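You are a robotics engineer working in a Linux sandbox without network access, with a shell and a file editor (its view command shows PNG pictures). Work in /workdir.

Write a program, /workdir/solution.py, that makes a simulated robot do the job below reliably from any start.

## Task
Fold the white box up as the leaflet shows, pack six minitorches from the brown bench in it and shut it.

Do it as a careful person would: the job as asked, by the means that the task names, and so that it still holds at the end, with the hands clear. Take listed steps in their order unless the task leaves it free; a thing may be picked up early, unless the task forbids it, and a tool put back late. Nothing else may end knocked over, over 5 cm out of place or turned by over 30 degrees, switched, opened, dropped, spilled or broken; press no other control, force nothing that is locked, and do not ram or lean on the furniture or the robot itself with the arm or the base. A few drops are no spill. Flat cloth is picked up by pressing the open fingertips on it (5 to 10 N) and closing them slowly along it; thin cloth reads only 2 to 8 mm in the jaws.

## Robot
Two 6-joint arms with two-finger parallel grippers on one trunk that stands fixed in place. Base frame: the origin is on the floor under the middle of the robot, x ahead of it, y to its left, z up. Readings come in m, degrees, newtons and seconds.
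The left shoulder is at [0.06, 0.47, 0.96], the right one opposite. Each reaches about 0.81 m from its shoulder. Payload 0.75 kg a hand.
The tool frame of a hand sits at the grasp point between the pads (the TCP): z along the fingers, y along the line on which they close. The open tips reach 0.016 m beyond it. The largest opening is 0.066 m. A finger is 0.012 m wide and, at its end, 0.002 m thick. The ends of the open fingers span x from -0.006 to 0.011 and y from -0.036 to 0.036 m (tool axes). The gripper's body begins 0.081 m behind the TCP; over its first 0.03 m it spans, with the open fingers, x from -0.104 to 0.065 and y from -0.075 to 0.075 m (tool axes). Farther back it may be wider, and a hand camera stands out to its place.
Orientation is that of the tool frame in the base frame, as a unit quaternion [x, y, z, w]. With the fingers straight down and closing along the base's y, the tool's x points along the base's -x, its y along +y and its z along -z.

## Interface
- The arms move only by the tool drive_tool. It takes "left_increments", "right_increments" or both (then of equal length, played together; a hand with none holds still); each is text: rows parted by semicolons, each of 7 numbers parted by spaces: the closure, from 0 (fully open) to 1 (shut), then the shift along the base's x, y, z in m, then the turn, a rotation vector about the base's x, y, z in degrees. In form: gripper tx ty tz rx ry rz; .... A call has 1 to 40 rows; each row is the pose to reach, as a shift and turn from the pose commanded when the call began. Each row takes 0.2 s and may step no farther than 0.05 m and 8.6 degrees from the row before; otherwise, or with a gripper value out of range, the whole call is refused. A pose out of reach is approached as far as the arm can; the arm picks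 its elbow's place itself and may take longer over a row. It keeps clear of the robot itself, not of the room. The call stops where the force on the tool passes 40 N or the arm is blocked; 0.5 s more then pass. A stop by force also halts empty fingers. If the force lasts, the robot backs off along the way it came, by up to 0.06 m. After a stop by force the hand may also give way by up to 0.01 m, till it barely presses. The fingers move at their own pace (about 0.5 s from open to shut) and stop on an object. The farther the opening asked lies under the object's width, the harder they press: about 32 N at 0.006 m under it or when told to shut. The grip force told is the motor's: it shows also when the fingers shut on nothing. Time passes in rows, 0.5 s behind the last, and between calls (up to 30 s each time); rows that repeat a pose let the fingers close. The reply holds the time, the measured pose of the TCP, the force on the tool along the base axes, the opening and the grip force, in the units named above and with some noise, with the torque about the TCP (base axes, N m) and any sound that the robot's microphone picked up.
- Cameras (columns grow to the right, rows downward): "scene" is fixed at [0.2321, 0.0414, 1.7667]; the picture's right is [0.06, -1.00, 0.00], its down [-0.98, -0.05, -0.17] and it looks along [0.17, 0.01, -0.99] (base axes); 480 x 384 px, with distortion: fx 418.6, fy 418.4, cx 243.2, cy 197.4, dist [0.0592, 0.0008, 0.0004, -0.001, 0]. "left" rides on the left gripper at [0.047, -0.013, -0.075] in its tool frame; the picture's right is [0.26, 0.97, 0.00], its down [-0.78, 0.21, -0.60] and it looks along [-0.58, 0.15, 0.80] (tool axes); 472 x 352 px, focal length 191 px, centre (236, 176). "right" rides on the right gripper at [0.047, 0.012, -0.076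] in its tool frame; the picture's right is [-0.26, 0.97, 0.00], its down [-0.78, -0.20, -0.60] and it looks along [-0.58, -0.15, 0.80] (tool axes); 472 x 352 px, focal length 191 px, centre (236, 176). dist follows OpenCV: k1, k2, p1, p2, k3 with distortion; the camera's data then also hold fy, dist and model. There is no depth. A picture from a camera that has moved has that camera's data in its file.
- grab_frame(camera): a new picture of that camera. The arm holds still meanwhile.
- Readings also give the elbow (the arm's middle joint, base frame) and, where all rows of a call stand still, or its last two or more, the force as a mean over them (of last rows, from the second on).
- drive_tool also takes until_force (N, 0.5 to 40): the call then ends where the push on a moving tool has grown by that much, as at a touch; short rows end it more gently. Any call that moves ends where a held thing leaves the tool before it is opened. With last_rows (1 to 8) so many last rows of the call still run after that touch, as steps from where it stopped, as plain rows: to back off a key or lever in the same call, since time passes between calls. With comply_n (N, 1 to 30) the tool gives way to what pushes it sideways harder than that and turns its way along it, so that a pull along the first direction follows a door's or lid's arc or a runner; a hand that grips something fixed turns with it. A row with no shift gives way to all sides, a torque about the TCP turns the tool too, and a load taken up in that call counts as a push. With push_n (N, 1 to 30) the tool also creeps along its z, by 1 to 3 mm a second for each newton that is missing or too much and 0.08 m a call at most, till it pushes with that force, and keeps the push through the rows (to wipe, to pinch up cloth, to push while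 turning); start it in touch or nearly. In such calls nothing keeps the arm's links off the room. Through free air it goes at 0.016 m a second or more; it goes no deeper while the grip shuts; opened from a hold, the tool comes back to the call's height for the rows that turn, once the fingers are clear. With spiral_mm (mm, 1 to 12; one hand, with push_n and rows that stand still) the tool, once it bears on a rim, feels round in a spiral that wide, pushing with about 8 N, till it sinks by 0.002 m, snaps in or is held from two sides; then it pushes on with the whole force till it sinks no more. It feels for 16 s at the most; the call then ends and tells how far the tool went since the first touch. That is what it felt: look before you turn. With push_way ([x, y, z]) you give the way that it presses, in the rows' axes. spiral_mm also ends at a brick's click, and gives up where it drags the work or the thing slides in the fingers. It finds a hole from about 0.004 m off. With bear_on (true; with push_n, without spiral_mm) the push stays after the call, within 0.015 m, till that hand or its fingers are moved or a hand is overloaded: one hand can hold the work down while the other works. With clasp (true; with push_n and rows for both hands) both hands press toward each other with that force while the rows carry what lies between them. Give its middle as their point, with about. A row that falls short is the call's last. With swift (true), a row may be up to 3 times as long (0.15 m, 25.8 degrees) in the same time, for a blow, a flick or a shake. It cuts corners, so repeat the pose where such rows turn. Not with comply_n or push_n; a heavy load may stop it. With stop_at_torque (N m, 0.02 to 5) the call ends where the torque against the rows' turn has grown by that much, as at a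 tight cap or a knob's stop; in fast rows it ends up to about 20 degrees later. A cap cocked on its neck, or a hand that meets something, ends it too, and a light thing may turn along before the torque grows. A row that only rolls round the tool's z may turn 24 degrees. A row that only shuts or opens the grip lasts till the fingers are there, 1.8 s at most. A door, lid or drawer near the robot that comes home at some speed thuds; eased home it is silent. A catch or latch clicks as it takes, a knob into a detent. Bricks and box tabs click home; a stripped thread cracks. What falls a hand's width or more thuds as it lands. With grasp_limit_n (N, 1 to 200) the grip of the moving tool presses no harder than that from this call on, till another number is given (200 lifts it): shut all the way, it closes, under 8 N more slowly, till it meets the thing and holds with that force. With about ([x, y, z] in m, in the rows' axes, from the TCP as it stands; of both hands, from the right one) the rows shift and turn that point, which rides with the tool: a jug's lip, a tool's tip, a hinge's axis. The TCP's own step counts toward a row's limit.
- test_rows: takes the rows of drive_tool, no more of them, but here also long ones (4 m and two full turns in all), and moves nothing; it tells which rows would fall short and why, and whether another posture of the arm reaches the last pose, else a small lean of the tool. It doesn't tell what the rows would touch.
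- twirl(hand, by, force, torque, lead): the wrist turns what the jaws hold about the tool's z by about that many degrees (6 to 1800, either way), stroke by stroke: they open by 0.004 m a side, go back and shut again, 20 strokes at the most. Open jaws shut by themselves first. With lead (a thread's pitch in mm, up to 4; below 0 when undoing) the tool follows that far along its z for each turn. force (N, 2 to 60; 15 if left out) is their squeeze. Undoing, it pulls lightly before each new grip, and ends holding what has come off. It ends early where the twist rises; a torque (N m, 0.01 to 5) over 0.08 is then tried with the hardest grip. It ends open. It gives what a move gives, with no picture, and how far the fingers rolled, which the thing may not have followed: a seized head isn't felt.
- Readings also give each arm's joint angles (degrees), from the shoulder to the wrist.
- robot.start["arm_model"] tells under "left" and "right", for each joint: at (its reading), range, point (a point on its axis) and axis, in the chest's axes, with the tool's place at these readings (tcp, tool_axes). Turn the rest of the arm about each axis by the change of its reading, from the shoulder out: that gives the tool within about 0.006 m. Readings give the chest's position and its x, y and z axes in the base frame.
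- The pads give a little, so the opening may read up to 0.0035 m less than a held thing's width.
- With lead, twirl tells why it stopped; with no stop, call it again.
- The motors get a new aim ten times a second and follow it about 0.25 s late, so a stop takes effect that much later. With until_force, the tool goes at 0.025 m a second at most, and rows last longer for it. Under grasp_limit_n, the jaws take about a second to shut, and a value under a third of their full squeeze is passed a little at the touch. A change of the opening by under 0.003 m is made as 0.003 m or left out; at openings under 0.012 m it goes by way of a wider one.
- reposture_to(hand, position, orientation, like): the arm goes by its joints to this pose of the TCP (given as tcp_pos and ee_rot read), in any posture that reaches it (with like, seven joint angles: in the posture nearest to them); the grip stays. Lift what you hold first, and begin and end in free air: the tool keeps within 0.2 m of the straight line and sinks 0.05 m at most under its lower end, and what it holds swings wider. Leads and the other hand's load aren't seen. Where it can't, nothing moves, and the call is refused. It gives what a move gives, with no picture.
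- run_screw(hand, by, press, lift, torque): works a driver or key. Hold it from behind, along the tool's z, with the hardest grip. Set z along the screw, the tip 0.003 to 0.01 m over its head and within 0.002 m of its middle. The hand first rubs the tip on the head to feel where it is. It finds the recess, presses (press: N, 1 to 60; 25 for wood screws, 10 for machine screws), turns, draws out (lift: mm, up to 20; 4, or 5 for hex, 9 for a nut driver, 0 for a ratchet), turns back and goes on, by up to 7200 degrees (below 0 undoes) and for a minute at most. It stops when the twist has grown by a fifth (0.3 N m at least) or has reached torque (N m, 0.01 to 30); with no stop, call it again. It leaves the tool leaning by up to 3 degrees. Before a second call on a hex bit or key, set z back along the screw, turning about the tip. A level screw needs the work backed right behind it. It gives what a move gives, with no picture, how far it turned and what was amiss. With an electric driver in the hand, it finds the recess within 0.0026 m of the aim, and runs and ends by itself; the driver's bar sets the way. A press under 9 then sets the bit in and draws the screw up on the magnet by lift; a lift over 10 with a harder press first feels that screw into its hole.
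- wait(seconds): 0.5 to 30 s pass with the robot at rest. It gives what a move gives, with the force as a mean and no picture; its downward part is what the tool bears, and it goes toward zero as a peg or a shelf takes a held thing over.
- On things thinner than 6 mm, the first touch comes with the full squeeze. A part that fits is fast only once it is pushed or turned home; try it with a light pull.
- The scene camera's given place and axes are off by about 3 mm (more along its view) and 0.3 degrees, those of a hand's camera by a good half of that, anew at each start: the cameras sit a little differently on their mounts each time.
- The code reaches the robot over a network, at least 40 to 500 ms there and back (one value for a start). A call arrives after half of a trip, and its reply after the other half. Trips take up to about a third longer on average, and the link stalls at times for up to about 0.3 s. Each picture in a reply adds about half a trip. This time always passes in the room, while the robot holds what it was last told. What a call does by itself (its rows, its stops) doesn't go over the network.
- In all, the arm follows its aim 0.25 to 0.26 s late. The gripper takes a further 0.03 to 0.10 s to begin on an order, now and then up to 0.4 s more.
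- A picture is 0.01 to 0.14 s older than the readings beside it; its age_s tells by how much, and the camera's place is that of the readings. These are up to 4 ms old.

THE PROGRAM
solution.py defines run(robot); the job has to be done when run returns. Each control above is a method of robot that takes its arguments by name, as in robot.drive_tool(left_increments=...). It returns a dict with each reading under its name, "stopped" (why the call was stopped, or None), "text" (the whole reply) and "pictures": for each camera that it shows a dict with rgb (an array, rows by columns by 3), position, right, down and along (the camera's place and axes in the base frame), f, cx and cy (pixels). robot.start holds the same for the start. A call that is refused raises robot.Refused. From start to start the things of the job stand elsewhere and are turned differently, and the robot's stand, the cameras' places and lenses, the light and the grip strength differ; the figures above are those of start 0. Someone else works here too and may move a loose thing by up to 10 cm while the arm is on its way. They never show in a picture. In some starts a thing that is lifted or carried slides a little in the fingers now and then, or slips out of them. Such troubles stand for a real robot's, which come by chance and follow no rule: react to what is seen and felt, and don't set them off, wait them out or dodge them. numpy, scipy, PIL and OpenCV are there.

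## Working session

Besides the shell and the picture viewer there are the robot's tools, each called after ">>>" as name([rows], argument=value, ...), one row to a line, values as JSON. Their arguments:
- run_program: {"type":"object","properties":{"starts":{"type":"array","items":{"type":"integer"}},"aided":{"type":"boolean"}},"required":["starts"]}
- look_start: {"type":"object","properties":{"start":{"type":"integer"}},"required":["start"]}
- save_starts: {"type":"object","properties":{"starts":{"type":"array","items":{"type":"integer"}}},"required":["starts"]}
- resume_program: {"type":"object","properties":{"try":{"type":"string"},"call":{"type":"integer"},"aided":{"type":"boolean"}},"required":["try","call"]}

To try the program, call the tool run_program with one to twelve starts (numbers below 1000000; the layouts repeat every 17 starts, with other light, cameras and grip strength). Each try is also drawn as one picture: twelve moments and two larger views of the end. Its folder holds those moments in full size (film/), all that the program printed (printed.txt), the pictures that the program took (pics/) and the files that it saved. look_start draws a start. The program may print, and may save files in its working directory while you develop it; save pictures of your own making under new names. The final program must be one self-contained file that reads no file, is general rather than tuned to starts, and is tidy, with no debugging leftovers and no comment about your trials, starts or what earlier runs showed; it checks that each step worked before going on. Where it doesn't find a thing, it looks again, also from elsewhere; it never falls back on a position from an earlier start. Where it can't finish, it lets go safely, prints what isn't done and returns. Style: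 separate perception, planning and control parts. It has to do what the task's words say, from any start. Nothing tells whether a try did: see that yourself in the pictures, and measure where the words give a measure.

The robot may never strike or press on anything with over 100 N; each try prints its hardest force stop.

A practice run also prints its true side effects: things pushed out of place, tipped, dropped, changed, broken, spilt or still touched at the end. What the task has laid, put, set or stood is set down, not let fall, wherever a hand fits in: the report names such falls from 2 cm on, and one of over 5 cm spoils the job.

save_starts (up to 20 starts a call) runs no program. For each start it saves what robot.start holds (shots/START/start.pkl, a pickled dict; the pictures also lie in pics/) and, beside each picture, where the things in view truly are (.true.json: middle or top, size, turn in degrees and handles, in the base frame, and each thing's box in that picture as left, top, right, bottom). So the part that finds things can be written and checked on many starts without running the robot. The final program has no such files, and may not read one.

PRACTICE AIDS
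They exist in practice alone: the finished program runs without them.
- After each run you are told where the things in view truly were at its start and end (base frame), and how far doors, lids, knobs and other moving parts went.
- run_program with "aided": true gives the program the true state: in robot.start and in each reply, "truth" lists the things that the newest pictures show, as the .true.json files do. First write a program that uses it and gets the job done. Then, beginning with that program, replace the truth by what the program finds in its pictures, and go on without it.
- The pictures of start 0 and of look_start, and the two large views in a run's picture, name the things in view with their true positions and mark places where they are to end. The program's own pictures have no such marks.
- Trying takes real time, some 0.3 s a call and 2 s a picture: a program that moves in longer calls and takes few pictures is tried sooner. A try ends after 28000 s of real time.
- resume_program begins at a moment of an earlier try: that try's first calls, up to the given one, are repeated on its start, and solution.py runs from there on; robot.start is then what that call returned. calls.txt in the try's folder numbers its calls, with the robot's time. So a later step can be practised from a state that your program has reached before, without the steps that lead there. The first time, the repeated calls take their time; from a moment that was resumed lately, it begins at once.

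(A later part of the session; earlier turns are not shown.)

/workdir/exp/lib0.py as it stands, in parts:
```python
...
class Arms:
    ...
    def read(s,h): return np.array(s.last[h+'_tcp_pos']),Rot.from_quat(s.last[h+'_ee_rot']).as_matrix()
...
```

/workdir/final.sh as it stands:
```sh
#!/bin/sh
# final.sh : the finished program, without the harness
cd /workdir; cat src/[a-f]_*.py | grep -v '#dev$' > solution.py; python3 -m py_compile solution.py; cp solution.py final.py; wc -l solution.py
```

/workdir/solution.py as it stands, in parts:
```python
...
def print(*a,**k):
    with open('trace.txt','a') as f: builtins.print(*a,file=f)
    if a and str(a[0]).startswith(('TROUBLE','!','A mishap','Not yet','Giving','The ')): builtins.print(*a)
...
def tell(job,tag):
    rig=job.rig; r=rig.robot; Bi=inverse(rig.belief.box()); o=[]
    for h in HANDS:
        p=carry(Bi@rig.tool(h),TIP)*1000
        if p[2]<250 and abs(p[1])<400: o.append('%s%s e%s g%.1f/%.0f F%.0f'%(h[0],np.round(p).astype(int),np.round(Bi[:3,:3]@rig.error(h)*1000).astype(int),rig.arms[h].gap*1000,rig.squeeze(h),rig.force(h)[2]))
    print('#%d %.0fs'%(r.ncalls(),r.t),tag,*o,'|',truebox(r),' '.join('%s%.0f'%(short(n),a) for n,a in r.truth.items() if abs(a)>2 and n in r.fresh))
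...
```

```bash
cd /workdir && cat src/b_see.py
```

```text
# ======================================================================================
# Perception
# ======================================================================================

def _mount(sign):
    """The nominal pose of a hand's camera in the tool's frame."""
    R = np.array([[0.2564 * sign, -0.7755, -0.5769], [0.9666, 0.2057 * sign, 0.153 * sign], [0.0, -0.5968, 0.8023]])
    return pose([0.047, -0.0128 * sign, -0.0752], Rotation.from_matrix(R).as_matrix())


MOUNT = {"left": _mount(1), "right": _mount(-1)}
GOOD_FIT = 0.6  # the share of the box's outline that a picture has to show where it is expected
HEAD_START = 0.07  # added to that share for the likeliest of several states of the box
SURPRISE = 45.0  # the squared Mahalanobis distance beyond which a fit is not believed
CREEP = np.radians(1.2)  # how far a folded crease may wander between two pictures


class View:
    """A picture, with its camera's lens and told place, and the joint readings and openings at that time."""

    def __init__(self, name, data, q=None, gaps=None):
        self.name, self.q, self.gaps = name, q, gaps
        self.rgb = np.asarray(data["rgb"], np.float32)
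        R = np.column_stack([data["right"], data["down"], data["along"]])
        self.told = pose(data["position"], Rotation.from_matrix(R).as_matrix())
        self.focal = np.array([data["f"], data.get("fy", data["f"])])
        self.centre = np.array([data["cx"], data["cy"]])
        self.dist = np.asarray(data.get("dist", np.zeros(5)), float)

    def _distort(self, xy):
        k1, k2, p1, p2, k3 = self.dist
        x, y = xy[..., 0], xy[..., 1]
        r = x * x + y * y
        s = 1 + r * (k1 + r * (k2 + r * k3))
        return np.stack([x * s + 2 * p1 * x * y + p2 * (r + 2 * x * x),
                         y * s + p1 * (r + 2 * y * y) + 2 * p2 * x * y], -1)

    def pixels(self, camera, points):
        """Where points show if the camera is at that pose."""
        local = carry(inverse(camera), points)
        xy = local[..., :2] / np.maximum(local[..., 2:], 1e-3)
        return (self._distort(np.clip(xy, -3, 3)) if self.dist.any() else xy) * self.focal + self.centre

    def rays(self, camera, pixels):
        """The directions in which pixels look if the camera is at that pose."""
        seen = (pixels - self.centre) / self.focal
        xy = seen.copy()
        for _ in range(4 if self.dist.any() else 0):
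            xy += seen - self._distort(xy)
        return np.concatenate([xy, np.ones_like(xy[..., :1])], -1) @ camera[:3, :3].T

    def holds(self, pixels, margin=3):
        return ((pixels > margin) & (pixels < np.array(self.rgb.shape[1::-1]) - margin)).all(-1)

    def colours(self, pixels):
        at = [pixels[..., 1] - 0.5, pixels[..., 0] - 0.5]
        return np.stack([map_coordinates(self.rgb[..., c], at, order=1, cval=np.nan) for c in range(3)], -1)

    def steps(self, pixels, normals, radius, level, allowed):
        """Along each normal, the offset of the best fall of a level; NaN where there is none.

        allowed(inner, outer) rates the colours on the two sides of a fall.
        """
        offsets = np.arange(-radius - 2.5, radius + 2.6, 0.5)
        colours = self.colours(pixels[:, None] + normals[:, None] * offsets[:, None])
        values = level(colours)
        fall = (values[:, 3:-7] - values[:, 7:-3]) * allowed(colours[:, :-10], colours[:, 10:])
        fall = np.nan_to_num(fall) * (1 - 0.4 * (offsets[5:-5] / radius) ** 2)
        best = fall.argmax(1)
        rows = np.arange(len(best))
        profile = values[rows[:, None], best[:, None] + np.arange(11)]
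        drop = profile[:, :1] - profile[:, -1:]
        share = np.clip((profile - profile[:, -1:]) / np.where(np.abs(drop) < 1, 1, drop), -0.2, 1.2)
        found = offsets[best] + 0.5 * (share.sum(1) - 0.5)
        good = (fall[rows, best] > 14) & (best > 0) & (best < fall.shape[1] - 1)
        return np.where(good, found, np.nan)


def robust_fit(misfit, x, information, centre, scale, sigma, rounds=4):
    """Gauss-Newton steps on misfits with outliers, under a Gaussian prior; gives x and what the data told."""
    for _ in range(rounds):
        r = misfit(x)
        J = np.column_stack([(misfit(x + 1e-5 * e) - r) / 1e-5 for e in np.eye(len(x))])
        weight = 1 / (1 + (r / scale) ** 2) / sigma ** 2
        told = J.T @ (J * weight[:, None])
        x = x - np.linalg.solve(told + information, J.T @ (weight * r) + information @ (x - centre))
    return x, told


# Edges of an open finger in the tool's frame: the two ends, and a point on the solid side.
FINGER_EDGES = np.array([[[-2.9, 33.55, 15.3], [-25.9, 39.8, -49.65], [4, 37, -20]],
                         [[7.65, 37.9, 14.6], [18.35, 58.4, -36.3], [4, 37, -20]],
                         [[7.9, 41.05, -55.35], [18.4, 41.3, -55.2], [15, 41, -65]],
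                         [[12.9, 40.4, -46.5], [18.5, 41.35, -52.45], [25, 40, -45]],
                         [[1.0, 33.35, 16.9], [5.5, 33.45, 17.1], [3, 33, 0]]]) * MM


def find_mount(view):
    """How a hand's camera truly sits on the tool, from the edges of the open fingers in its picture."""
    shares = np.linspace(0.05, 0.95, 14)[:, None]
    edges = np.concatenate([FINGER_EDGES, FINGER_EDGES * [1, -1, 1]])
    points = np.concatenate([a + shares * (b - a) for a, b, _ in edges])
    information = np.diag(1 / np.array([1.5 * MM] * 3 + [0.0025] * 3) ** 2)
    x = np.zeros(6)
    for radius in (14, 8, 4, 3):
        camera = MOUNT[view.name] @ nudge(x)
        a, b, solid = np.moveaxis(view.pixels(camera, edges), 1, 0)
        normals = (b - a)[:, ::-1] * [1, -1] / np.linalg.norm(b - a, axis=1)[:, None]
        normals = np.repeat(normals * np.sign((normals * (solid - a)).sum(1))[:, None], len(shares), 0)
        pixels = view.pixels(camera, points)
        found = view.steps(pixels, normals, radius, lambda c: c.max(-1),
                           lambda inner, outer: (outer.max(-1) < 70) & (inner.max(-1) > outer.max(-1) + 30))
        good = np.isfinite(found)
        seen = pixels[good] + normals[good] * found[good, None]
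        x, _ = robust_fit(
            lambda x: ((view.pixels(MOUNT[view.name] @ nudge(x), points[good]) - seen) * normals[good]).sum(1),
            x, information, np.zeros(6), radius / 6, 1.0)
    return MOUNT[view.name] @ nudge(x)


def first_hits(bodies, origin, rays):
    """For each ray, the index of the first of the placed solids that it meets (-1: none), and how far off."""
    depths = np.array([solid.hit(carry(inverse(frame), origin), rays @ frame[:3, :3]) for solid, frame in bodies])
    nearest = depths.min(0)
    return np.where(np.isfinite(nearest), depths.argmin(0), -1), nearest


def box_outline(view, camera, frames, screens):
    """Points where a white face of the box ends, against the background or against its own brown cut edge.

    Gives their panels' indices, their places on the flat blank, their pixels, the outward normals there, and by how
    many pixels each may be off. Screens are the placed solids that may hide them.
    """
    names, eye = list(PANELS), camera[:3, 3]
    owner = np.concatenate([np.full(len(PANELS[n].rim), k) for k, n in enumerate(names)])
    flat = np.concatenate([PANELS[n].rim for n in names])
    points = np.concatenate([carry(frames[n], PANELS[n].rim) for n in names])
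    along = np.concatenate([PANELS[n].rim_along @ frames[n][:3, :3].T for n in names])
    pixels = view.pixels(camera, points)
    depth = carry(inverse(camera), points)[:, 2]
    tangents = view.pixels(camera, points + along * MM) - pixels
    length = np.linalg.norm(tangents, axis=1)
    keep = view.holds(pixels) & (depth > 0.02) & (length > 0.25 * view.focal[0] * MM / np.maximum(depth, 0.02))
    owner, flat, pixels, depth, cut = owner[keep], flat[keep], pixels[keep], depth[keep], IS_CUT[keep]
    normals = tangents[keep, ::-1] * [1, -1] / length[keep, None]
    bodies = [(PANELS[n].solid, frames[n]) for n in names] + screens
    placed = np.array([frame for _, frame in bodies])

    def meets(offset):
        """The index of the body that shows so many pixels off each point; -1 for the background and for cut edges."""
        rays = view.rays(camera, pixels + normals * offset)
        index, far = first_hits(bodies, eye, rays)
        spots = eye + rays * np.nan_to_num(far, posinf=0)[:, None]
        inside = ((spots - placed[index, :3, 3]) * placed[index, :3, 2]).sum(1)
        return np.where(cut & (index < len(names)) & (np.abs(inside - CARD / 2) < CARD / 2 - 1e-6), -1, index)

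    normals = normals * np.where(meets(0.05) == owner, -1, 1)[:, None]
    keep = (meets(-0.05) == owner) & (meets(0.05) < 0) & (meets(1.5) < 0) & (meets(3) < 0)
    inner = meets(-2.5)
    keep &= (inner >= 0) & (inner < len(names))
    return owner[keep], flat[keep], pixels[keep], normals[keep], np.hypot(0.9, view.focal[0] * 0.9 * MM / depth[keep])


def pallor(colours):
    """A level that is high on card, lit or shaded, and low on the browns of the bench and the cut edges."""
    return colours @ np.array([-1.25, 1, 1], np.float32)


def warmth(colours):
    return np.log(colours + 5) @ np.array([1, -0.5, -0.5], np.float32)


def card_ends(inner, outer):
    """Whether the first colours are those of card, and the second brown or the bluish grey of the floor."""
    warmer = warmth(outer) - warmth(inner)
    brown = (warmer > 0.12) & (outer[..., 1] < 1.15 * outer[..., 0])
    bluer = outer[..., 2] / (outer[..., 1] + 1) > 1.09 * inner[..., 2] / (inner[..., 1] + 1)
    floor = bluer & (outer[..., 1] < 0.8 * inner[..., 1])
    return (brown | floor) & (inner.min(-1) > 50) & (inner.max(-1) < 1.6 * inner.min(-1)) & (outer[..., 0] > 30)


def match_outline(view, camera, frames, screens, radius):
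    """Those points of box_outline that are found within a radius (pixels), with the pixels at which they are found.

    Also gives how many should have been found: all but those that the light or the background may wash out.
    """
    owner, flat, pixels, normals, blur = box_outline(view, camera, frames, screens)
    found = view.steps(pixels, normals, radius, pallor, card_ends)
    seen = pixels + normals * np.nan_to_num(found)[:, None]
    good = np.isfinite(found) & (first_hits(screens, camera[:3, 3], view.rays(camera, seen - 3 * normals))[0] < 0)
    within, beyond = view.colours(pixels - 2.5 * normals), view.colours(pixels + 3.5 * normals)
    card = np.nanmedian(within[good], 0) if good.any() else np.zeros(3)
    telling = good | card_ends(card, within) | (beyond > 0.72 * card).all(1) | card_ends(within, beyond)
    return [values[good] for values in (owner, flat, seen, normals, blur)], max(telling.sum(), len(good) / 3)


def surfaces(view):
    """For each pixel: 1 where it is pale like card, -1 where it is brown like the bench, else 0."""
    rgb = cv2.GaussianBlur(view.rgb, (0, 0), 0.7) + 5
    warm, green, low = rgb[..., 0] / rgb[..., 2], rgb[..., 1] / np.sqrt(rgb[..., 0] * rgb[..., 2]), rgb.min(-1)
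    white = np.percentile(low, 99.5)
    bright = (low > 0.7 * white) & (rgb.max(-1) < 252)
    if not bright.any():
        return np.zeros_like(low)
    warm, green = np.log(warm / np.median(warm[bright])), np.abs(np.log(green / np.median(green[bright])))
    card = (np.abs(warm) < 0.15) & (green < 0.08) & (low > 0.42 * white)
    bench = (warm > 0.22) & (warm < 0.95) & (green < 0.13) & (rgb[..., 0] > 0.16 * white)
    return card.astype(np.float32) - bench


def find_box(view, camera, angles, near, yaws):
    """The pose, turned by one of the yaws, at which the box's silhouette best parts card from bench."""
    cell, half = 4 * MM, 100
    xs, ys = near[0] + cell * np.arange(-half - 70, half + 71), near[1] + cell * np.arange(-half - 90, half + 91)
    grid = np.stack([*np.meshgrid(xs, ys, indexing="ij"), np.full((len(xs), len(ys)), BENCH)], -1)
    pixels = view.pixels(camera, grid).astype(np.float32) - 0.5
    top = cv2.remap(surfaces(view), pixels[..., 0], pixels[..., 1], cv2.INTER_LINEAR)
    eye, found = camera[:3, 3], []
    for yaw in yaws:
        shape = np.zeros((2 * half + 1, 2 * half + 1), np.uint8)
        for name, frame in unfold(angles, lying(*near, yaw)).items():
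            rays = carry(frame, PANELS[name].solid.corners) - eye
            spots = (eye + rays * (BENCH - eye[2]) / rays[:, 2:])[:, :2]
            cells = np.int32(16 * ((spots - near) / cell + half))[:, ::-1].copy()
            cv2.fillConvexPoly(shape, cv2.convexHull(cells), 1, shift=4)
        band = np.ones((7, 7), np.uint8)
        inside, ring = shape - cv2.erode(shape, band), cv2.dilate(shape, band) - shape
        template = (0.15 * shape + inside - 1.3 * ring).astype(np.float32)
        scores = cv2.matchTemplate(top, template, cv2.TM_CCORR) / np.abs(template).sum()
        i, j = np.unravel_index(scores.argmax(), scores.shape)
        found.append((scores[i, j], xs[i + half], ys[j + half], yaw))
    return lying(*max(found)[1:])


def find_torches(view, camera):
    """The poses of the torches in a picture, each with whether it shows whole; dark panels tell touching ones apart."""
    eye, middle = camera[:3, 3], BENCH + 10 * MM
    ways = np.array([[cos(a), sin(a)] for a in range(0, 360, 10)])

    def flatten(rays):
        """Where rays pass the height of a torch's middle."""
        return (eye + rays * (middle - eye[2]) / rays[:, 2:])[:, :2]

    def fit(spots):
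        """The pose at which a torch's silhouette reaches as far as the spots in every direction."""
        reach = (spots @ ways.T).max(0)

        def misfit(x):
            return ((flatten(carry(lying(*x[:3]), TORCH.corners) - eye) @ ways.T).max(0) + x[3] - reach) / MM

        centre, (length, width), degrees = cv2.minAreaRect(np.float32(spots / MM))
        x = np.array([*np.array(centre) * MM, np.radians(degrees + 90 * (length < width)), 0])
        for scale in (4, 1.5):
            x, _ = robust_fit(misfit, x, np.diag([1, 1, 1, 1 / (0.3 * MM) ** 2]), x * [1, 1, 1, 0], scale, 1.0)
        return lying(*x[:3]), np.sqrt(np.mean(misfit(x) ** 2)) < 3

    def spots_of(mask):
        rays = view.rays(camera, (np.argwhere(mask)[:, ::-1] + 0.5) / 2)
        return flatten(rays[rays[:, 2] < -0.15])

    def area(spots):
        return cv2.contourArea(cv2.convexHull(np.float32(spots / MM))) if len(spots) > 30 else 0

    def parts(mask):
        count, labels = cv2.connectedComponents(np.uint8(mask))
        return [labels == k for k in range(1, count) if (labels == k).sum() > 60]

    def off_panel(spots, panel):
        centre, sides, degrees = cv2.minAreaRect(np.float32(panel / MM))
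        along = (spots / MM - centre) @ _about_z(np.radians(degrees + 90 * (sides[0] < sides[1])))[:2, :2]
        return (np.abs(along) / [38, 15]).max(1)

    def panels_in(green):
        """The spots of each solar panel within a patch of green."""
        corners = cv2.convexHull(np.int32(np.argwhere(green)[:, ::-1]))
        hull = cv2.fillConvexPoly(np.zeros(green.shape, np.uint8), corners, 1) > 0
        dark = hull & (rgb[..., 1] < 0.45 * np.median(rgb[green, 1])) & (rgb[..., 2] > 0.85 * rgb[..., 0])
        patches = parts(cv2.morphologyEx(np.uint8(dark), cv2.MORPH_OPEN, np.ones((3, 3))))
        return [spots for spots in map(spots_of, patches) if area(spots) > 250]

    rgb = cv2.resize(view.rgb, None, fx=2, fy=2, interpolation=cv2.INTER_LINEAR) + 8
    found = []
    for green in parts(rgb[..., 1] > 1.45 * np.maximum(rgb[..., 0], rgb[..., 2])):
        spots = spots_of(green)
        panels, groups = panels_in(green) if area(spots) > 3600 else [], [spots]
        if len(panels) > 1:
            owner = np.argmin([off_panel(spots, panel) for panel in panels], 0)
            groups = [spots[owner == k] for k in range(len(panels))]
        found += [fit(group) for group in groups if area(group) > 400]
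    return found


class Belief:
    """One Gaussian estimate of the box's pose and creases, the arms' errors and the scene camera's error."""

    def __init__(self, chains):
        self.chains = chains
        self.mounts = dict(MOUNT)
        spread = {"box": [0.02, 0.02, 0.1], "creases": [1e-4] * len(CREASES),
                  "scene": [3 * MM, 3 * MM, 6 * MM, 0.005, 0.005, 0.005]}
        for side in HANDS:
            spread[side + " stand"] = [4 * MM, 4 * MM, 0.5 * MM]
            spread[side + " joints"] = np.radians([0.7, 0.7, 0.7, 1.5, 2, 3.5])
            spread[side + " flex"] = np.radians([0.4, 0.6, 0.8, 0.8])
            spread[side + " hand"] = [0.5 * MM] * 3 + [0.002] * 3
            spread[side + " local"] = [0.6 * MM] * 3 + [0.002] * 3
        ends = np.cumsum([len(v) for v in spread.values()])
        self.at = {name: np.arange(end - len(v), end) for (name, v), end in zip(spread.items(), ends)}
        self.x = np.zeros(ends[-1])
        self.cov = np.diag(np.concatenate(list(spread.values())) ** 2)
        self.seen_from = {side: None for side in HANDS}
        self.states = [{}]

    # ---- what is believed

    def box(self, x=None):
        return lying(*(self.x[self.at["box"]] if x is None else x))

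    def angles(self):
        return dict(zip(CREASES, np.degrees(self.x[self.at["creases"]])))

    def angle(self, name):
        return self.angles()[name]

    def doubt(self, name):
        """The standard deviation of a crease's angle."""
        k = self.at["creases"][CREASES.index(name)]
        return np.degrees(np.sqrt(self.cov[k, k]))

    def frames(self):
        return unfold(self.angles(), self.box())

    def _hand_errors(self, side, q):
        """How the state bears on the error of a tool's pose, in the tool's own axes."""
        chain = self.chains[side]
        R = chain.tool(q)[:3, :3]
        J = np.kron(np.eye(2), R.T) @ chain.jacobian(q)
        H = np.zeros((6, len(self.x)))
        H[:3, self.at[side + " stand"]] = R.T
        H[:, self.at[side + " joints"]] = J
        H[:, self.at[side + " flex"]] = (J * chain.levers(q).sum(1))[:, 1:5]
        H[:, self.at[side + " hand"]] = np.eye(6)
        H[:, self.at[side + " local"]] = np.eye(6)
        return H

    def tool(self, side, q):
        """Where the tool truly is when the joints read q."""
        return self.chains[side].tool(q) @ nudge(self._hand_errors(side, q) @ self.x)

    def joints(self, side, T):
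        """What the joints must read for the tool to be truly at T; None if it is too far."""
        chain = self.chains[side]
        q = chain.joints(T)
        for _ in range(2):
            if q is not None:
                q = chain.joints(T @ inverse(nudge(self._hand_errors(side, q) @ self.x)))
        return q

    # ---- what changes it

    def _reset(self, k, value, sigma):
        self.cov[k, :] = self.cov[:, k] = 0
        self.x[k], self.cov[k, k] = value, sigma ** 2

    def place_box(self, T, sigma=0.01):
        for k, value, s in zip(self.at["box"], (*T[:2, 3], heading(T)), (sigma, sigma, sigma / 0.15)):
            self._reset(k, value, s)

    def shift_box(self, shift):
        self.x[self.at["box"][:2]] += shift[:2]

    def loosen_box(self, sigma):
        """Allow for the box having moved by about that much."""
        k = self.at["box"]
        self.cov[k, k] += np.array([sigma, sigma, sigma / 0.12]) ** 2

    def expect(self, angles, sigma):
        """Take these creases to stand at these angles, give or take sigma degrees."""
        for name, degrees in angles.items():
            self._reset(self.at["creases"][CREASES.index(name)], np.radians(degrees), np.radians(sigma))
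        self.states = [{}]

    def suspect(self, *states):
        """Take some creases to stand near one of these sets of angles, likely the first, till a picture tells which."""
        self.expect(states[0], 10)
        self.states = states

    def _camera(self, view):
        """The camera's pose as a function of six error terms, and how the state bears on those."""
        if view.name == "scene":
            H = np.zeros((6, len(self.x)))
            H[:, self.at["scene"]] = np.eye(6)
            return (lambda e: view.told @ nudge(e)), H
        read = self.chains[view.name].tool(view.q[view.name])
        return (lambda e: read @ nudge(e) @ self.mounts[view.name]), self._hand_errors(view.name, view.q[view.name])

    def camera(self, view):
        place, H = self._camera(view)
        return place(H @ self.x)

    def _forget_local(self, side, q):
        """The part of an arm's error that belongs to one posture fades as the arm leaves it."""
        if self.seen_from[side] is not None:
            keep = np.exp(-np.abs(q - self.seen_from[side]).sum() / 1.5)
            k = self.at[side + " local"]
            self.x[k] *= keep
            self.cov[k, :] *= keep
            self.cov[:, k] *= keep
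            self.cov[k, k] += (1 - keep ** 2) * np.array([0.6 * MM] * 3 + [0.002] * 3) ** 2
        self.seen_from[side] = q

    def screens(self, q, gaps):
        """The solids of both arms, where they are believed to be."""
        return [body for side in HANDS
                for body in arm_bodies(self.chains[side], q[side], self.tool(side, q[side]), gaps[side])]

    def _fit(self, view, place, screens, loose, centre, information):
        """Fit the camera's error, the box's pose and the loose creases to a picture.

        Gives the share of the outline that was found, the fitted values and what the picture told of them.
        """
        angles = self.angles()

        def frames_at(z):
            return unfold({**angles, **dict(zip(loose, np.degrees(z[9:])))}, self.box(z[6:9]))

        def misfit(z):
            owner, flat, seen, normals, blur = matches
            T = np.array(list(frames_at(z).values()))[owner]
            points = np.einsum("nij,nj->ni", T[:, :3, :3], flat) + T[:, :3, 3]
            return ((view.pixels(place(z[:6]), points) - seen) * normals).sum(1) / blur

        z, radii = centre, (8, 5, 3, 3, 3) if view.name == "scene" else (22, 13, 7, 4, 3, 3)
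        matches, expected = match_outline(view, place(z[:6]), frames_at(z), screens, radii[0])
        for radius, finer in zip(radii, radii[1:]):
            if len(matches[0]) < 12:
                return 0.0, z, None
            z, told = robust_fit(misfit, z, information, centre, radius / 6, 1.0, rounds=3)
            matches, expected = match_outline(view, place(z[:6]), frames_at(z), screens, finer)
        return (np.abs(misfit(z)) < 0.8).sum() / max(expected, 12), z, told

    def observe(self, view):
        """Learn from the box's outline in a picture; gives False, and learns nothing, where it does not fit."""
        if view.name != "scene":
            self._forget_local(view.name, view.q[view.name])
        place, H = self._camera(view)
        loose = [name for name in CREASES if self.doubt(name) > 0.02]
        k = self.at["creases"][[CREASES.index(name) for name in loose]]
        self.cov[k, k] += CREEP ** 2
        H = np.vstack([H, np.eye(len(self.x))[np.r_[self.at["box"], k]]])
        spread = H @ self.cov @ H.T
        information, eye = np.linalg.inv(spread), self.camera(view)[:3, 3]
        screens = [(solid, frame) for solid, frame in self.screens(view.q, view.gaps)
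                   if solid.distance(carry(inverse(frame), eye)) > 0.01]
        fits = []
        for state in self.states:
            x = self.x.copy()
            x[self.at["creases"]] = np.radians(list({**self.angles(), **state}.values()))
            fits.append((*self._fit(view, place, screens, loose, H @ x, information), x))
        share, z, told, x = max(fits, key=lambda fit: fit[0] + HEAD_START * (fit is fits[0]))
        change = z - H @ x
        self.last = share, change @ information @ change, [round(float(f[0]), 2) for f in fits]  #dev
        if share < GOOD_FIT or change @ information @ change > SURPRISE:
            return False
        gain = self.cov @ H.T @ information
        self.x, self.states = x + gain @ change, [{}]
        self.cov = self.cov - gain @ (spread - np.linalg.inv(told + information)) @ gain.T
        self.cov = (self.cov + self.cov.T) / 2
        return True

    def follow(self, view):
        """Learn from a picture, if need be taking the box to have moved a little."""
        if self.observe(view):
            return True
        self.loosen_box(0.02)
        return self.observe(view) and self.cov[self.at["box"][:2], self.at["box"][:2]].max() < (8 * MM) ** 2

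    def search(self, view, most_turn):
        """Learn from a picture in which the box may be anywhere, turned by up to so many degrees."""
        known = self.box()
        yaws = heading(known) + np.radians(np.arange(-most_turn, most_turn + 1, 4))
        for state in self.states:
            self.place_box(find_box(view, self.camera(view), {**self.angles(), **state}, known[:2, 3], yaws), 0.02)
            if self.observe(view):
                return True
        self.place_box(known, 0.02)
        return False
```

```bash
cd /workdir && cat src/c_plan.py
```

```text
# ======================================================================================
# Planning (places and openings are given in millimetres, in a frame that is named with
# them, angles in degrees and pushes in newtons)
# ======================================================================================

NO_PUSH = np.zeros(3)
DOWN = -UP
SWING = 0  # as a station's step: go by the joints
TOP = CARD / MM  # the height of flat card


class Station:
    """A pose of the tool on its way, with the opening and the push (a force at a point of the tool) wanted there.

    That point goes there in a straight line, by step metres a row, and stays for dwell rows.
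    """

    def __init__(self, T, gap=None, push=NO_PUSH, point=TIP, step=0.03, dwell=0):
        self.T, self.gap, self.push, self.point, self.step, self.dwell = T, gap, push, point, step, dwell


def station(frame, spot, R, point=TIP / MM, gap=None, push=NO_PUSH, step=30, dwell=0):
    """The station that has a point of the tool at a spot, with the tool's axes R."""
    point = np.asarray(point, float) * MM
    return Station(frame @ pose(np.asarray(spot, float) * MM - R @ point, R), None if gap is None else gap * MM,
                   np.asarray(push, float), point, step * MM, dwell)


def shifted(s, millimetres, gap=None, step=30):
    """A station off another one, along the base's axes."""
    return Station(pose(np.asarray(millimetres, float) * MM) @ s.T, None if gap is None else gap * MM, step=step * MM)


def raised(s, millimetres, gap=None, step=30):
    return shifted(s, UP * millimetres, gap, step)


def drawn_back(s, millimetres, gap=None, step=30):
    return shifted(s, -s.T[:3, 2] * millimetres, gap, step)


def hand_axes(heading, lean=0.0, tilt=0.0, flip=1):
    """Tool axes with the fingers down and closing along a heading (degrees from x).

    The fingertips then swing toward that heading by lean, and to its left by tilt; flip turns the tool half round.
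    """
    R = axes([sin(lean) * cos(tilt), sin(tilt), -cos(lean) * cos(tilt)], flip * np.array([cos(lean), 0, sin(lean)]))
    return turn(UP, heading) @ R


def low_corner(R):
    """The x, in the tool's frame, of the lower end of a fingertip."""
    return np.interp(R[2, 0], [-0.05, 0.05], [7.4, -2.6])


def rim_points(frames, but=()):
    """Points on the edges of the box's panels."""
    return np.concatenate([carry(frames[name], PANELS[name].rim[::3]) for name in PANELS if name not in but])


def body_points(bodies, spacing=0.02):
    """Points on the edges of placed solids."""
    return np.concatenate([carry(frame, solid.skin(spacing)) for solid, frame in bodies])


def distance_to(bodies, points):
    return min(solid.distance(carry(inverse(frame), points)).min() for solid, frame in bodies)


def clearance(bodies, points):
    """The least distance of placed solids from the bench, the trunk and the given points."""
    x, _, z = body_points(bodies).T
    return min(z.min() - BENCH, np.maximum(x - TRUNK_FRONT, z - TRUNK_TOP).min(), distance_to(bodies, points))


def room_along(chain, stations):
    """The least room of the joints at the stations; below zero where the wrist would have to roll past its end."""
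    path = [chain.joints(s.T) for s in stations]
    room = min(map(joint_room, path))
    return room if room < 0 or np.abs(np.diff(np.array(path)[:, 5])).max(initial=0) < np.pi else -1.0


def worth(belief, side, stations, points):
    """How much room the stations leave to the joints, and to the hand's body among the points."""
    joints = min(room_along(belief.chains[side], stations), 0.25)
    if joints < 0.04:
        return -np.inf
    room = min([0.03] + [clearance(hand_bodies(s.T, 0)[2:], points) for s in stations])
    return joints / 0.25 + 2 * room / 0.03 if room > 2 * MM else -np.inf


def choose(belief, side, options, stations_of, points, cost=lambda option: 0.0):
    """The option that is worth most beyond its cost; the points to keep clear of may depend on it."""
    worths = [worth(belief, side, stations_of(option), points(option) if callable(points) else points) - cost(option)
              for option in options]
    if max(worths) == -np.inf:
        raise Trouble("the %s hand finds no way to its work" % side)
    return options[int(np.argmax(worths))]


def lifted(chain, T, height):
    """A pose raised to a height, and drawn toward the shoulder as far as the arm's reach demands."""
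    rise, inward = UP * max(height - T[2, 3], 0), unit((chain.shoulder - T[:3, 3]) * [1, 1, 0])
    tries = (pose(rise + inward * pull) @ T for pull in (0, 0.02, 0.04, 0.07, 0.1, 0.14))
    return next((U for U in tries if joint_room(chain.joints(U)) > 0.06), T)


def airway(belief, side, q, gap, end, points):
    """Stations that lead through free air to the end, no higher than it takes to clear the points."""
    chain, start, ways = belief.chains[side], belief.tool(side, q), []
    if joint_room(belief.joints(side, end.T)) < 0:
        raise Trouble("the %s hand cannot reach %s" % (side, np.round(end.T[:3, 3], 3)))

    def room(T):
        return clearance(hand_bodies(T, max(gap, end.gap or 0)), points)

    enough = min(0.03, room(start) - 3 * MM, room(end.T) - 3 * MM)
    for height in BENCH + np.array([0, 0.14, 0.2, 0.26, 0.32]):
        poses = [lifted(chain, T, height) for T in (start, end.T) if T[2, 3] < height - 0.01] + [end.T]
        path = [q] + [belief.joints(side, T) for T in poses]
        if min(map(joint_room, path[1:])) >= 0:
            passed = [a + (b - a) * share for a, b in zip(path, path[1:]) for share in np.arange(1, 12) / 12]
            least = min(room(belief.tool(side, joints)) for joints in passed)
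            ways.append((least, [Station(T, end.gap, step=SWING) for T in poses]))
            if least > enough:
                break
    return max(ways, key=lambda way: way[0])[1]


def gaze(spot, toward, lean=0.0):
    """The station of an upright open hand whose camera looks down and toward a heading."""
    return Station(pose(spot, hand_axes(toward + 90, 0, -lean)), OPEN_GAP, step=SWING)


class Lever:
    """Raises a flat side wall with one hand: a fingertip stands by the crease, the other pad takes the free edge."""

    WIDTH = 48.1  # of the wall
    INSET = 8.0  # of the pivot finger from the crease
    FLAT = 8  # a wall that rests lower is met on the bench
    STROKE = 42.0  # the hand's lean at the end

    def __init__(self, name, along, tilt, flip):
        panel = PANELS[name]
        self.name, self.tilt, self.flip = name, tilt, flip
        across = np.abs(panel.axis) * along * MM
        self.local = pose(panel.hinge * [1, 1, 0] + across, turn(UP, np.degrees(np.arctan2(*panel.outward[1::-1]))))

    def at(self, box, lean, span, press=0.0, height=0.0, inset=INSET, gap=None, **pace):
        """The pivot finger's tip by the crease, the other finger span away, the hand leaning inward."""
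        R, spot = hand_axes(0, lean, self.tilt, self.flip), (-inset - 2, 0, TOP + height)
        point = (low_corner(R), -self.flip * (span / 2 + 2.2), 16)
        return station(box @ self.local, spot, R, point, span if gap is None else gap, DOWN * press, **pace)

    def at_edge(self, box, degrees, beyond, height, press=0.0, **pace):
        """The outer finger's tip beyond the edge of the panel as it stands, the pivot finger a little over the card."""
        R, gap = hand_axes(0, -7, self.tilt, self.flip), self.span(degrees) + 5 * (degrees >= self.FLAT)
        return station(box @ self.local, (self.WIDTH * cos(degrees) + beyond, 0, height), R,
                       (low_corner(R), self.flip * (gap / 2 + 0.2), 16), gap, DOWN * press, **pace)

    def holding(self, box, height, **pace):
        """The upright wall is between the pads."""
        return self.at(box, 0, 3, 0, height, 1.5, gap=0, **pace)

    def span(self, degrees):
        """The opening from the pivot finger to the free edge of a wall at that angle."""
        return self.INSET + self.WIDTH * cos(degrees)

    def level(self):
        """The lean at which the outer finger touches the bench while the pivot finger stands on the card."""
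        return -np.degrees(np.arcsin(TOP / self.span(0)))

    def extremes(self, box):
        """The stations that ask most of the arm."""
        return [self.at_edge(box, 0, 5, 75), self.at_edge(box, 0, 5, 0), self.at(box, self.STROKE, self.span(0)),
                self.at(box, 0, 3), self.at(box, 33, 3)]


def pinching(frame, spot, way, flip, tilt=0.0, **how):
    """The station that has a panel between the pads: the tips at a spot of the flat blank, pointing along a way."""
    return station(frame, (*spot, TOP / 2), turn(UP, tilt) @ axes([*way, 0], [0, 0, flip]), **how)


def wall_grip(box, name, along, flip, **how):
    """The station that has a side wall, upright, between the pads."""
    outward = PANELS[name].outward[0]
    return pinching(unfold({name: 90}, box)[name], (outward * 114, along), (-outward, 0), flip, **how)


def tipped(box, degrees, over="near side"):
    """The box tipped over the foot of one wall."""
    edge = pose(PANELS[over].hinge * [1, 1, 0])
    return box @ edge @ pose(R=turn(PANELS[over].axis, -degrees)) @ inverse(edge)


class Roller:
    """Raises the front wall from below its free edge and rolls the inner wall over, with a hand's leading finger."""

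    ALONG = -175.0  # where on the flat blank the fingertip pushes
    # The front wall's angle, the curl beyond it, the hand's lean, its opening and its push.
    SWEEP = ((50, 18, 54, 0, 2), (64, 18, 50, 0, 2), (78, 18, 45, 0, 2), (91, 18, 40, 0, 2), (91, 30, 34, 52, 3),
             (91, 45, 28, 52, 3), (91, 60, 23, 52, 3), (91, 75, 18, 52, 3), (91, 90, 14, 52, 3))

    def __init__(self, across, tilt, flip):
        self.across, self.tilt, self.flip = across, tilt, flip

    def axes(self, lean):
        """The upright hand tilts along the wall for reach, the leaning one the other way to keep the wrist bent."""
        return hand_axes(90, lean, np.interp(lean, [0, 10, 26, 42], [self.tilt, 0.7 * self.tilt, 4, 8]), self.flip)

    def spot(self, front, curl, along, tip=0.0):
        """Where a point on the inner wall's outer face is, in the frame of the level box; the ridge bends first."""
        ridge = np.interp(curl, [0, 20, 100, 180], [0, 11, 88, 90])
        frame = unfold({"front": front, "ridge": ridge, "inner": curl - ridge}, tipped(np.eye(4), tip))["inner"]
        return carry(frame, np.array([np.interp(front, [40, 91], [35, self.across]), along, 0]) * MM) / MM

    def under(self, box, front, curl=0.0, tip=0.0, shift=(0, 0, 0), force=0.0, **how):
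        """The free edge lies on the back of the shut fingers."""
        reach, lean = np.interp(front, [0, 40], [23, 16]), np.interp(front, [0, 25], [48, 56])
        point, push = (2.4, self.flip * (2.2 + 0.42 * reach), 16 - reach), box[:3, :3] @ [0, 0.8, 0.6] * force
        return station(box, self.spot(front, curl, -189, tip) + shift, self.axes(lean), point, 0, push, **how)

    def over(self, box, front, curl, lean, gap, force, **how):
        """The leading fingertip pushes on the inner wall."""
        R = self.axes(lean)
        point = (low_corner(R), self.flip * (gap / 2 + np.interp(curl, [70, 110], [2.2, 0.2])), 16)
        push = box[:3, :3] @ [0, sin(front + curl) * (curl < 120), cos(min(front + curl, 230))] * force
        return station(box, self.spot(front, curl, self.ALONG), R, point, gap, push, 8, **how)

    def fork(self, box, height, gap, back=-88.0, lean=0.0, force=0.0, **how):
        """The fingers stand astride the rolled wall, the trailing one at its back."""
        R = self.axes(lean)
        point = (low_corner(R), -self.flip * gap / 2, 16)
        return station(box, (self.across, back, height), R, point, gap, DOWN * force, 8, **how)

    def pinch(self, box, height, lean=0.0, force=0.0, gap=0, **how):
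        """The fingers are round the rolled wall."""
        R = self.axes(lean)
        return station(box, (self.across, -83.5, height), R, (low_corner(R), 0, 16), gap, DOWN * force, 8, **how)

    def extremes(self, start, end):
        """The stations that ask most of the arm."""
        return [self.under(start, 0, 0, 22), self.fork(end, 6, 44, -92, 4), self.fork(end, 6, 9, lean=4)]


def front_grip(box, across, tilt, flip, height=14, **how):
    """The station that has the rolled front wall between the pads."""
    return station(box, (across, -83.2, height), hand_axes(90, 0, tilt, flip), **how)


def outside(angles, name, along, height=0.0):
    """The point on the outer face of a panel, or that much off it, on the middle line of the blank."""
    return carry(unfold(angles)[name], np.array([0, along, -height]) * MM) / MM


def under_flap(box, tilt, flip, back, lid=0.0, along=318, height=0.0, **how):
    """The open fingers lie astride the flap, the lower tip on its outer face."""
    R, gap = hand_axes(-90, np.clip(90 - back - lid, -10, 40), tilt, flip), np.interp(back, [55, 85], [66, 30])
    spot = outside({"back": back, "lid": lid}, "flap", along) + UP * height
    return station(box, spot, R, (2.4, -flip * gap / 2, 16), gap, **how)


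def wing_grip(name, box, angles, tilt, flip, **how):
    """The station that has a wing of the lid between the pads."""
    side = PANELS[name].outward[0]
    return pinching(unfold(angles, box)[name], (side * 130, 269), (0, -1), flip, -side * tilt, **how)


def flap_grip(box, angles, tilt, flip, **how):
    """The station that has the flap between the pads; the further it is bent, the lower the lid is drawn, for reach."""
    drawn = {name: np.interp(angles["flap"], [70, 130], [angles[name], end])
             for name, end in (("back", 35), ("lid", 0))}
    return pinching(unfold({**angles, **drawn}, box)["flap"], (0, 312), (0, -1), flip, tilt, **how)


def horn(box, flip, reach, lift, gap, **how):
    """The leaning hand is hooked over the rolled wall; its leading finger reaches that far past the inner rim."""
    point = (2.4, flip * gap / 2, 16 - reach)
    return station(box, (0, -78.5, 51 + lift), hand_axes(90, 38, 0, flip), point, gap, **how)


def on_lid(box, flip, back, lid, along, height=0.0, **how):
    """The shut fingertips are on the outside of the lid, along from its crease."""
    R = hand_axes(90, np.interp(back + lid, [45, 100, 140], [-76, -54, -42]), 0, flip)
    spot = outside({"back": back, "lid": lid}, "lid", 134.7 + along, height)
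    return station(box, spot, R, (2.4, -flip * 1.2, 16), 0, **how)


def behind_lid(box, flip, slack, height, lean, gap, **how):
    """One fingertip is behind the upright back wall, the other on the half-shut lid."""
    point = (2.4, flip * gap / 2, 16)
    return station(box, (0, 87.85 + slack, height), hand_axes(90, -lean, 0, flip), point, gap, **how)


def near_edge(box, flip, lid, lean, gap, inset=20.0, height=0.0, **how):
    """The leading fingertip is on the lid, inset from the flap's crease."""
    return station(box, outside({"back": 90, "lid": lid}, "lid", 298 - inset, height), hand_axes(90, lean, 0, flip),
                   (2.4, flip * gap / 2, 16), gap, **how)


def round_edge(box, flip, lid, flap, down, **how):
    """The leading fingertip is on the lid, the other one on the flap, down from its crease."""
    angles = {"back": 90, "lid": lid, "flap": flap}
    _, ahead, above = outside(angles, "lid", 278) - outside(angles, "flap", 298 + down)
    return near_edge(box, flip, lid, np.degrees(np.arctan2(above, ahead)), np.hypot(ahead, above), **how)


PLACES = [pose([x * MM, y * MM, CARD]) for y in (44, 3, -38) for x in (41, -41)]  # of the torches, in the box's frame
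HALF_TURN = pose(R=turn(UP, 180))
HOVER = 55  # the height over a torch from which the hand looks at it


def torch_grip(torch, tilt, flip, lean, height=0.0, **how):
    """The station that has a lying torch between the pads, or that much above it."""
    R = hand_axes(90, lean, tilt, flip)
    return station(torch, (0, 0, 5.5 + 0.25 * abs(lean) + height), R, (low_corner(R), 0, 16), **how)


def torch_grips(belief, side, torch, points, gap):
    """For each way of holding a torch that lies so (tilt, flip), the best lean of the hand and what it is worth."""
    best = {}
    for tilt, flip, lean in itertools.product((0, -15, 15, -30, 30, -38, 38, -44, 44), (1, -1), (0, -7, 7, -14, 14)):
        grip = torch_grip(torch, tilt, flip, lean)
        value = worth(belief, side, [grip, raised(grip, HOVER + 10)], points) - abs(tilt) / 50 - abs(lean) / 14
        if value > -np.inf:
            room = distance_to(hand_bodies(grip.T, gap * MM)[:2], points)
            value += min(room / (3 * MM) - 1, 0)
            if room > -3 * MM and value > best.get((tilt, flip), (-np.inf,))[0]:
                best[tilt, flip] = value, lean
    return best


def plan_transfer(belief, side, torch, targets, points):
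    """The best way to lay a torch on one of the targets: (hold, lean at the start, target, lean there), or None."""
    takes, found = torch_grips(belief, side, torch, points, 44), []
    for target in [T @ turned for T in targets for turned in (np.eye(4), HALF_TURN) if takes]:
        for hold, (value, last_lean) in torch_grips(belief, side, target, points, 36).items():
            if hold not in takes:
                continue
            first_value, lean = takes[hold]
            start, end = torch_grip(torch, *hold, lean, HOVER).T, torch_grip(target, *hold, last_lean, HOVER).T
            way = [Station(blend(start, end, share)) for share in np.linspace(0, 1, 7)]
            if room_along(belief.chains[side], way) > 0.03:
                found.append((value + first_value - angle_between(start, end) / 200, (hold, lean, target, last_lean)))
    return max(found, key=lambda entry: entry[0])[1] if found else None


def torch_points(torches):
    return body_points([(TORCH, T) for T in torches], 8 * MM) if torches else np.zeros((0, 3))


def is_free(spot, points, margins):
    """Whether no point lies within the margins (along, across) of a torch's place."""
    return (np.abs(carry(inverse(spot), points)[:, :2]) > margins).any(1).all()


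def free_spots(xs, ys, points):
    """Places on the bench where there is room for a torch and the fingers round it."""
    spots = [lying(x, y, np.radians(yaw)) for y in ys for x in xs for yaw in (0, 30, -30)]
    return [T for T in spots if is_free(T, points, [0.05, 0.042])]


def apart(A, B):
    """The level distance of two poses."""
    return np.linalg.norm((A - B)[:2, 3])


def is_near(A, B, distance, degrees):
    """Whether two torches, which are the same either way round, lie alike."""
    return apart(A, B) < distance and abs(A[:3, 0] @ B[:3, 0]) > cos(degrees)
```

```bash
cd /workdir && ./final.sh && python3 - <<'E'
import ast,re,collections
s=open('solution.py').read(); t=ast.parse(s)
names=collections.Counter(re.findall(r'[A-Za-z_]\w*',s))
for n in ast.walk(t):
    if isinstance(n,(ast.FunctionDef,ast.ClassDef)) and names[n.name]<2: print('unused def',n.name)
    if isinstance(n,ast.Name) and isinstance(n.ctx,ast.Store) and names[n.id]<2: print('unused',n.id,n.lineno)
for f in ast.walk(t):
    if isinstance(f,ast.FunctionDef):
        st={n.id for n in ast.walk(f) if isinstance(n,ast.Name) and isinstance(n.ctx,ast.Store)}|{a.arg for a in f.args.args}
        ld={n.id for n in ast.walk(f) if isinstance(n,ast.Name) and isinstance(n.ctx,ast.Load)}
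        u=st-ld-{'_','self'}
        if u: print(f.name,u)
print([l for l in s.split('\n') if len(l)>120]); print([w for w in ('tell(','truth','open(','pickle','#dev') if w in s])
E
python3 -m pyflakes solution.py 2>&1 | head; cat exp/chk.py
```

```text
2287 solution.py
unused def run
[]
[]
python3.13: No module named pyflakes
# chk.py runprefix... : final truth of the parts, the torches in the box, mishaps; montage of the last scene pictures
import sys,glob,pickle,re,numpy as np,cv2
ims=[]
for d in sorted(sum([glob.glob('/workdir/runs/%s*'%a) for a in sys.argv[1:]],[])):
    try: log=pickle.load(open(d+'/log.pkl','rb'))
    except Exception: log=[]
    ang={}; torches=[]; box=None
    for kind,k,r in log:
        if kind=='note' or 'truth' not in r: continue
        t=[x for x in r['truth'] if x['name']=='minitorch']
        for x in r['truth']:
            if x['name']=='white box': box=x
            elif x['name'].startswith('white box') and 'now' in x: ang[x['name'][10:]]=x['now']
        if len(t)==6 and box:
            a=np.radians(box['yaw']); R=np.array([[np.cos(a),np.sin(a)],[-np.sin(a),np.cos(a)]])
            torches=[(*(R@(np.array(x['centre'][:2])-box['centre'][:2])*1000),(x['centre'][2]-0.74)*1000) for x in t]
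    inside=sum(abs(x)<70 and abs(y)<70 and z<15 for x,y,z in torches)
    print(d[-13:],'in',inside,' '.join('%s%.0f'%(''.join(w[0] for w in n.split()),ang[n]) for n in('back wall','lid','lid flap','left lid wing','right lid wing') if n in ang), [l.strip()[:70] for l in open(d+'/printed.txt') if l.startswith(('A mis','Not','Giv','TROU'))])
    f=sorted(glob.glob(d+'/pics/*_left.png'),key=lambda p:int(re.findall(r'(\d+)_left',p)[0]))[-1]
    im=cv2.resize(cv2.imread(f)[:230,60:380],(320,230)); cv2.putText(im,d.split('start')[1],(5,220),0,0.7,(0,255,255),2); ims.append(im)
while len(ims)%4: ims.append(ims[0]*0)
cv2.imwrite('/workdir/v/a.png',np.vstack([np.hstack(ims[k:k+4]) for k in range(0,len(ims),4)]))
```

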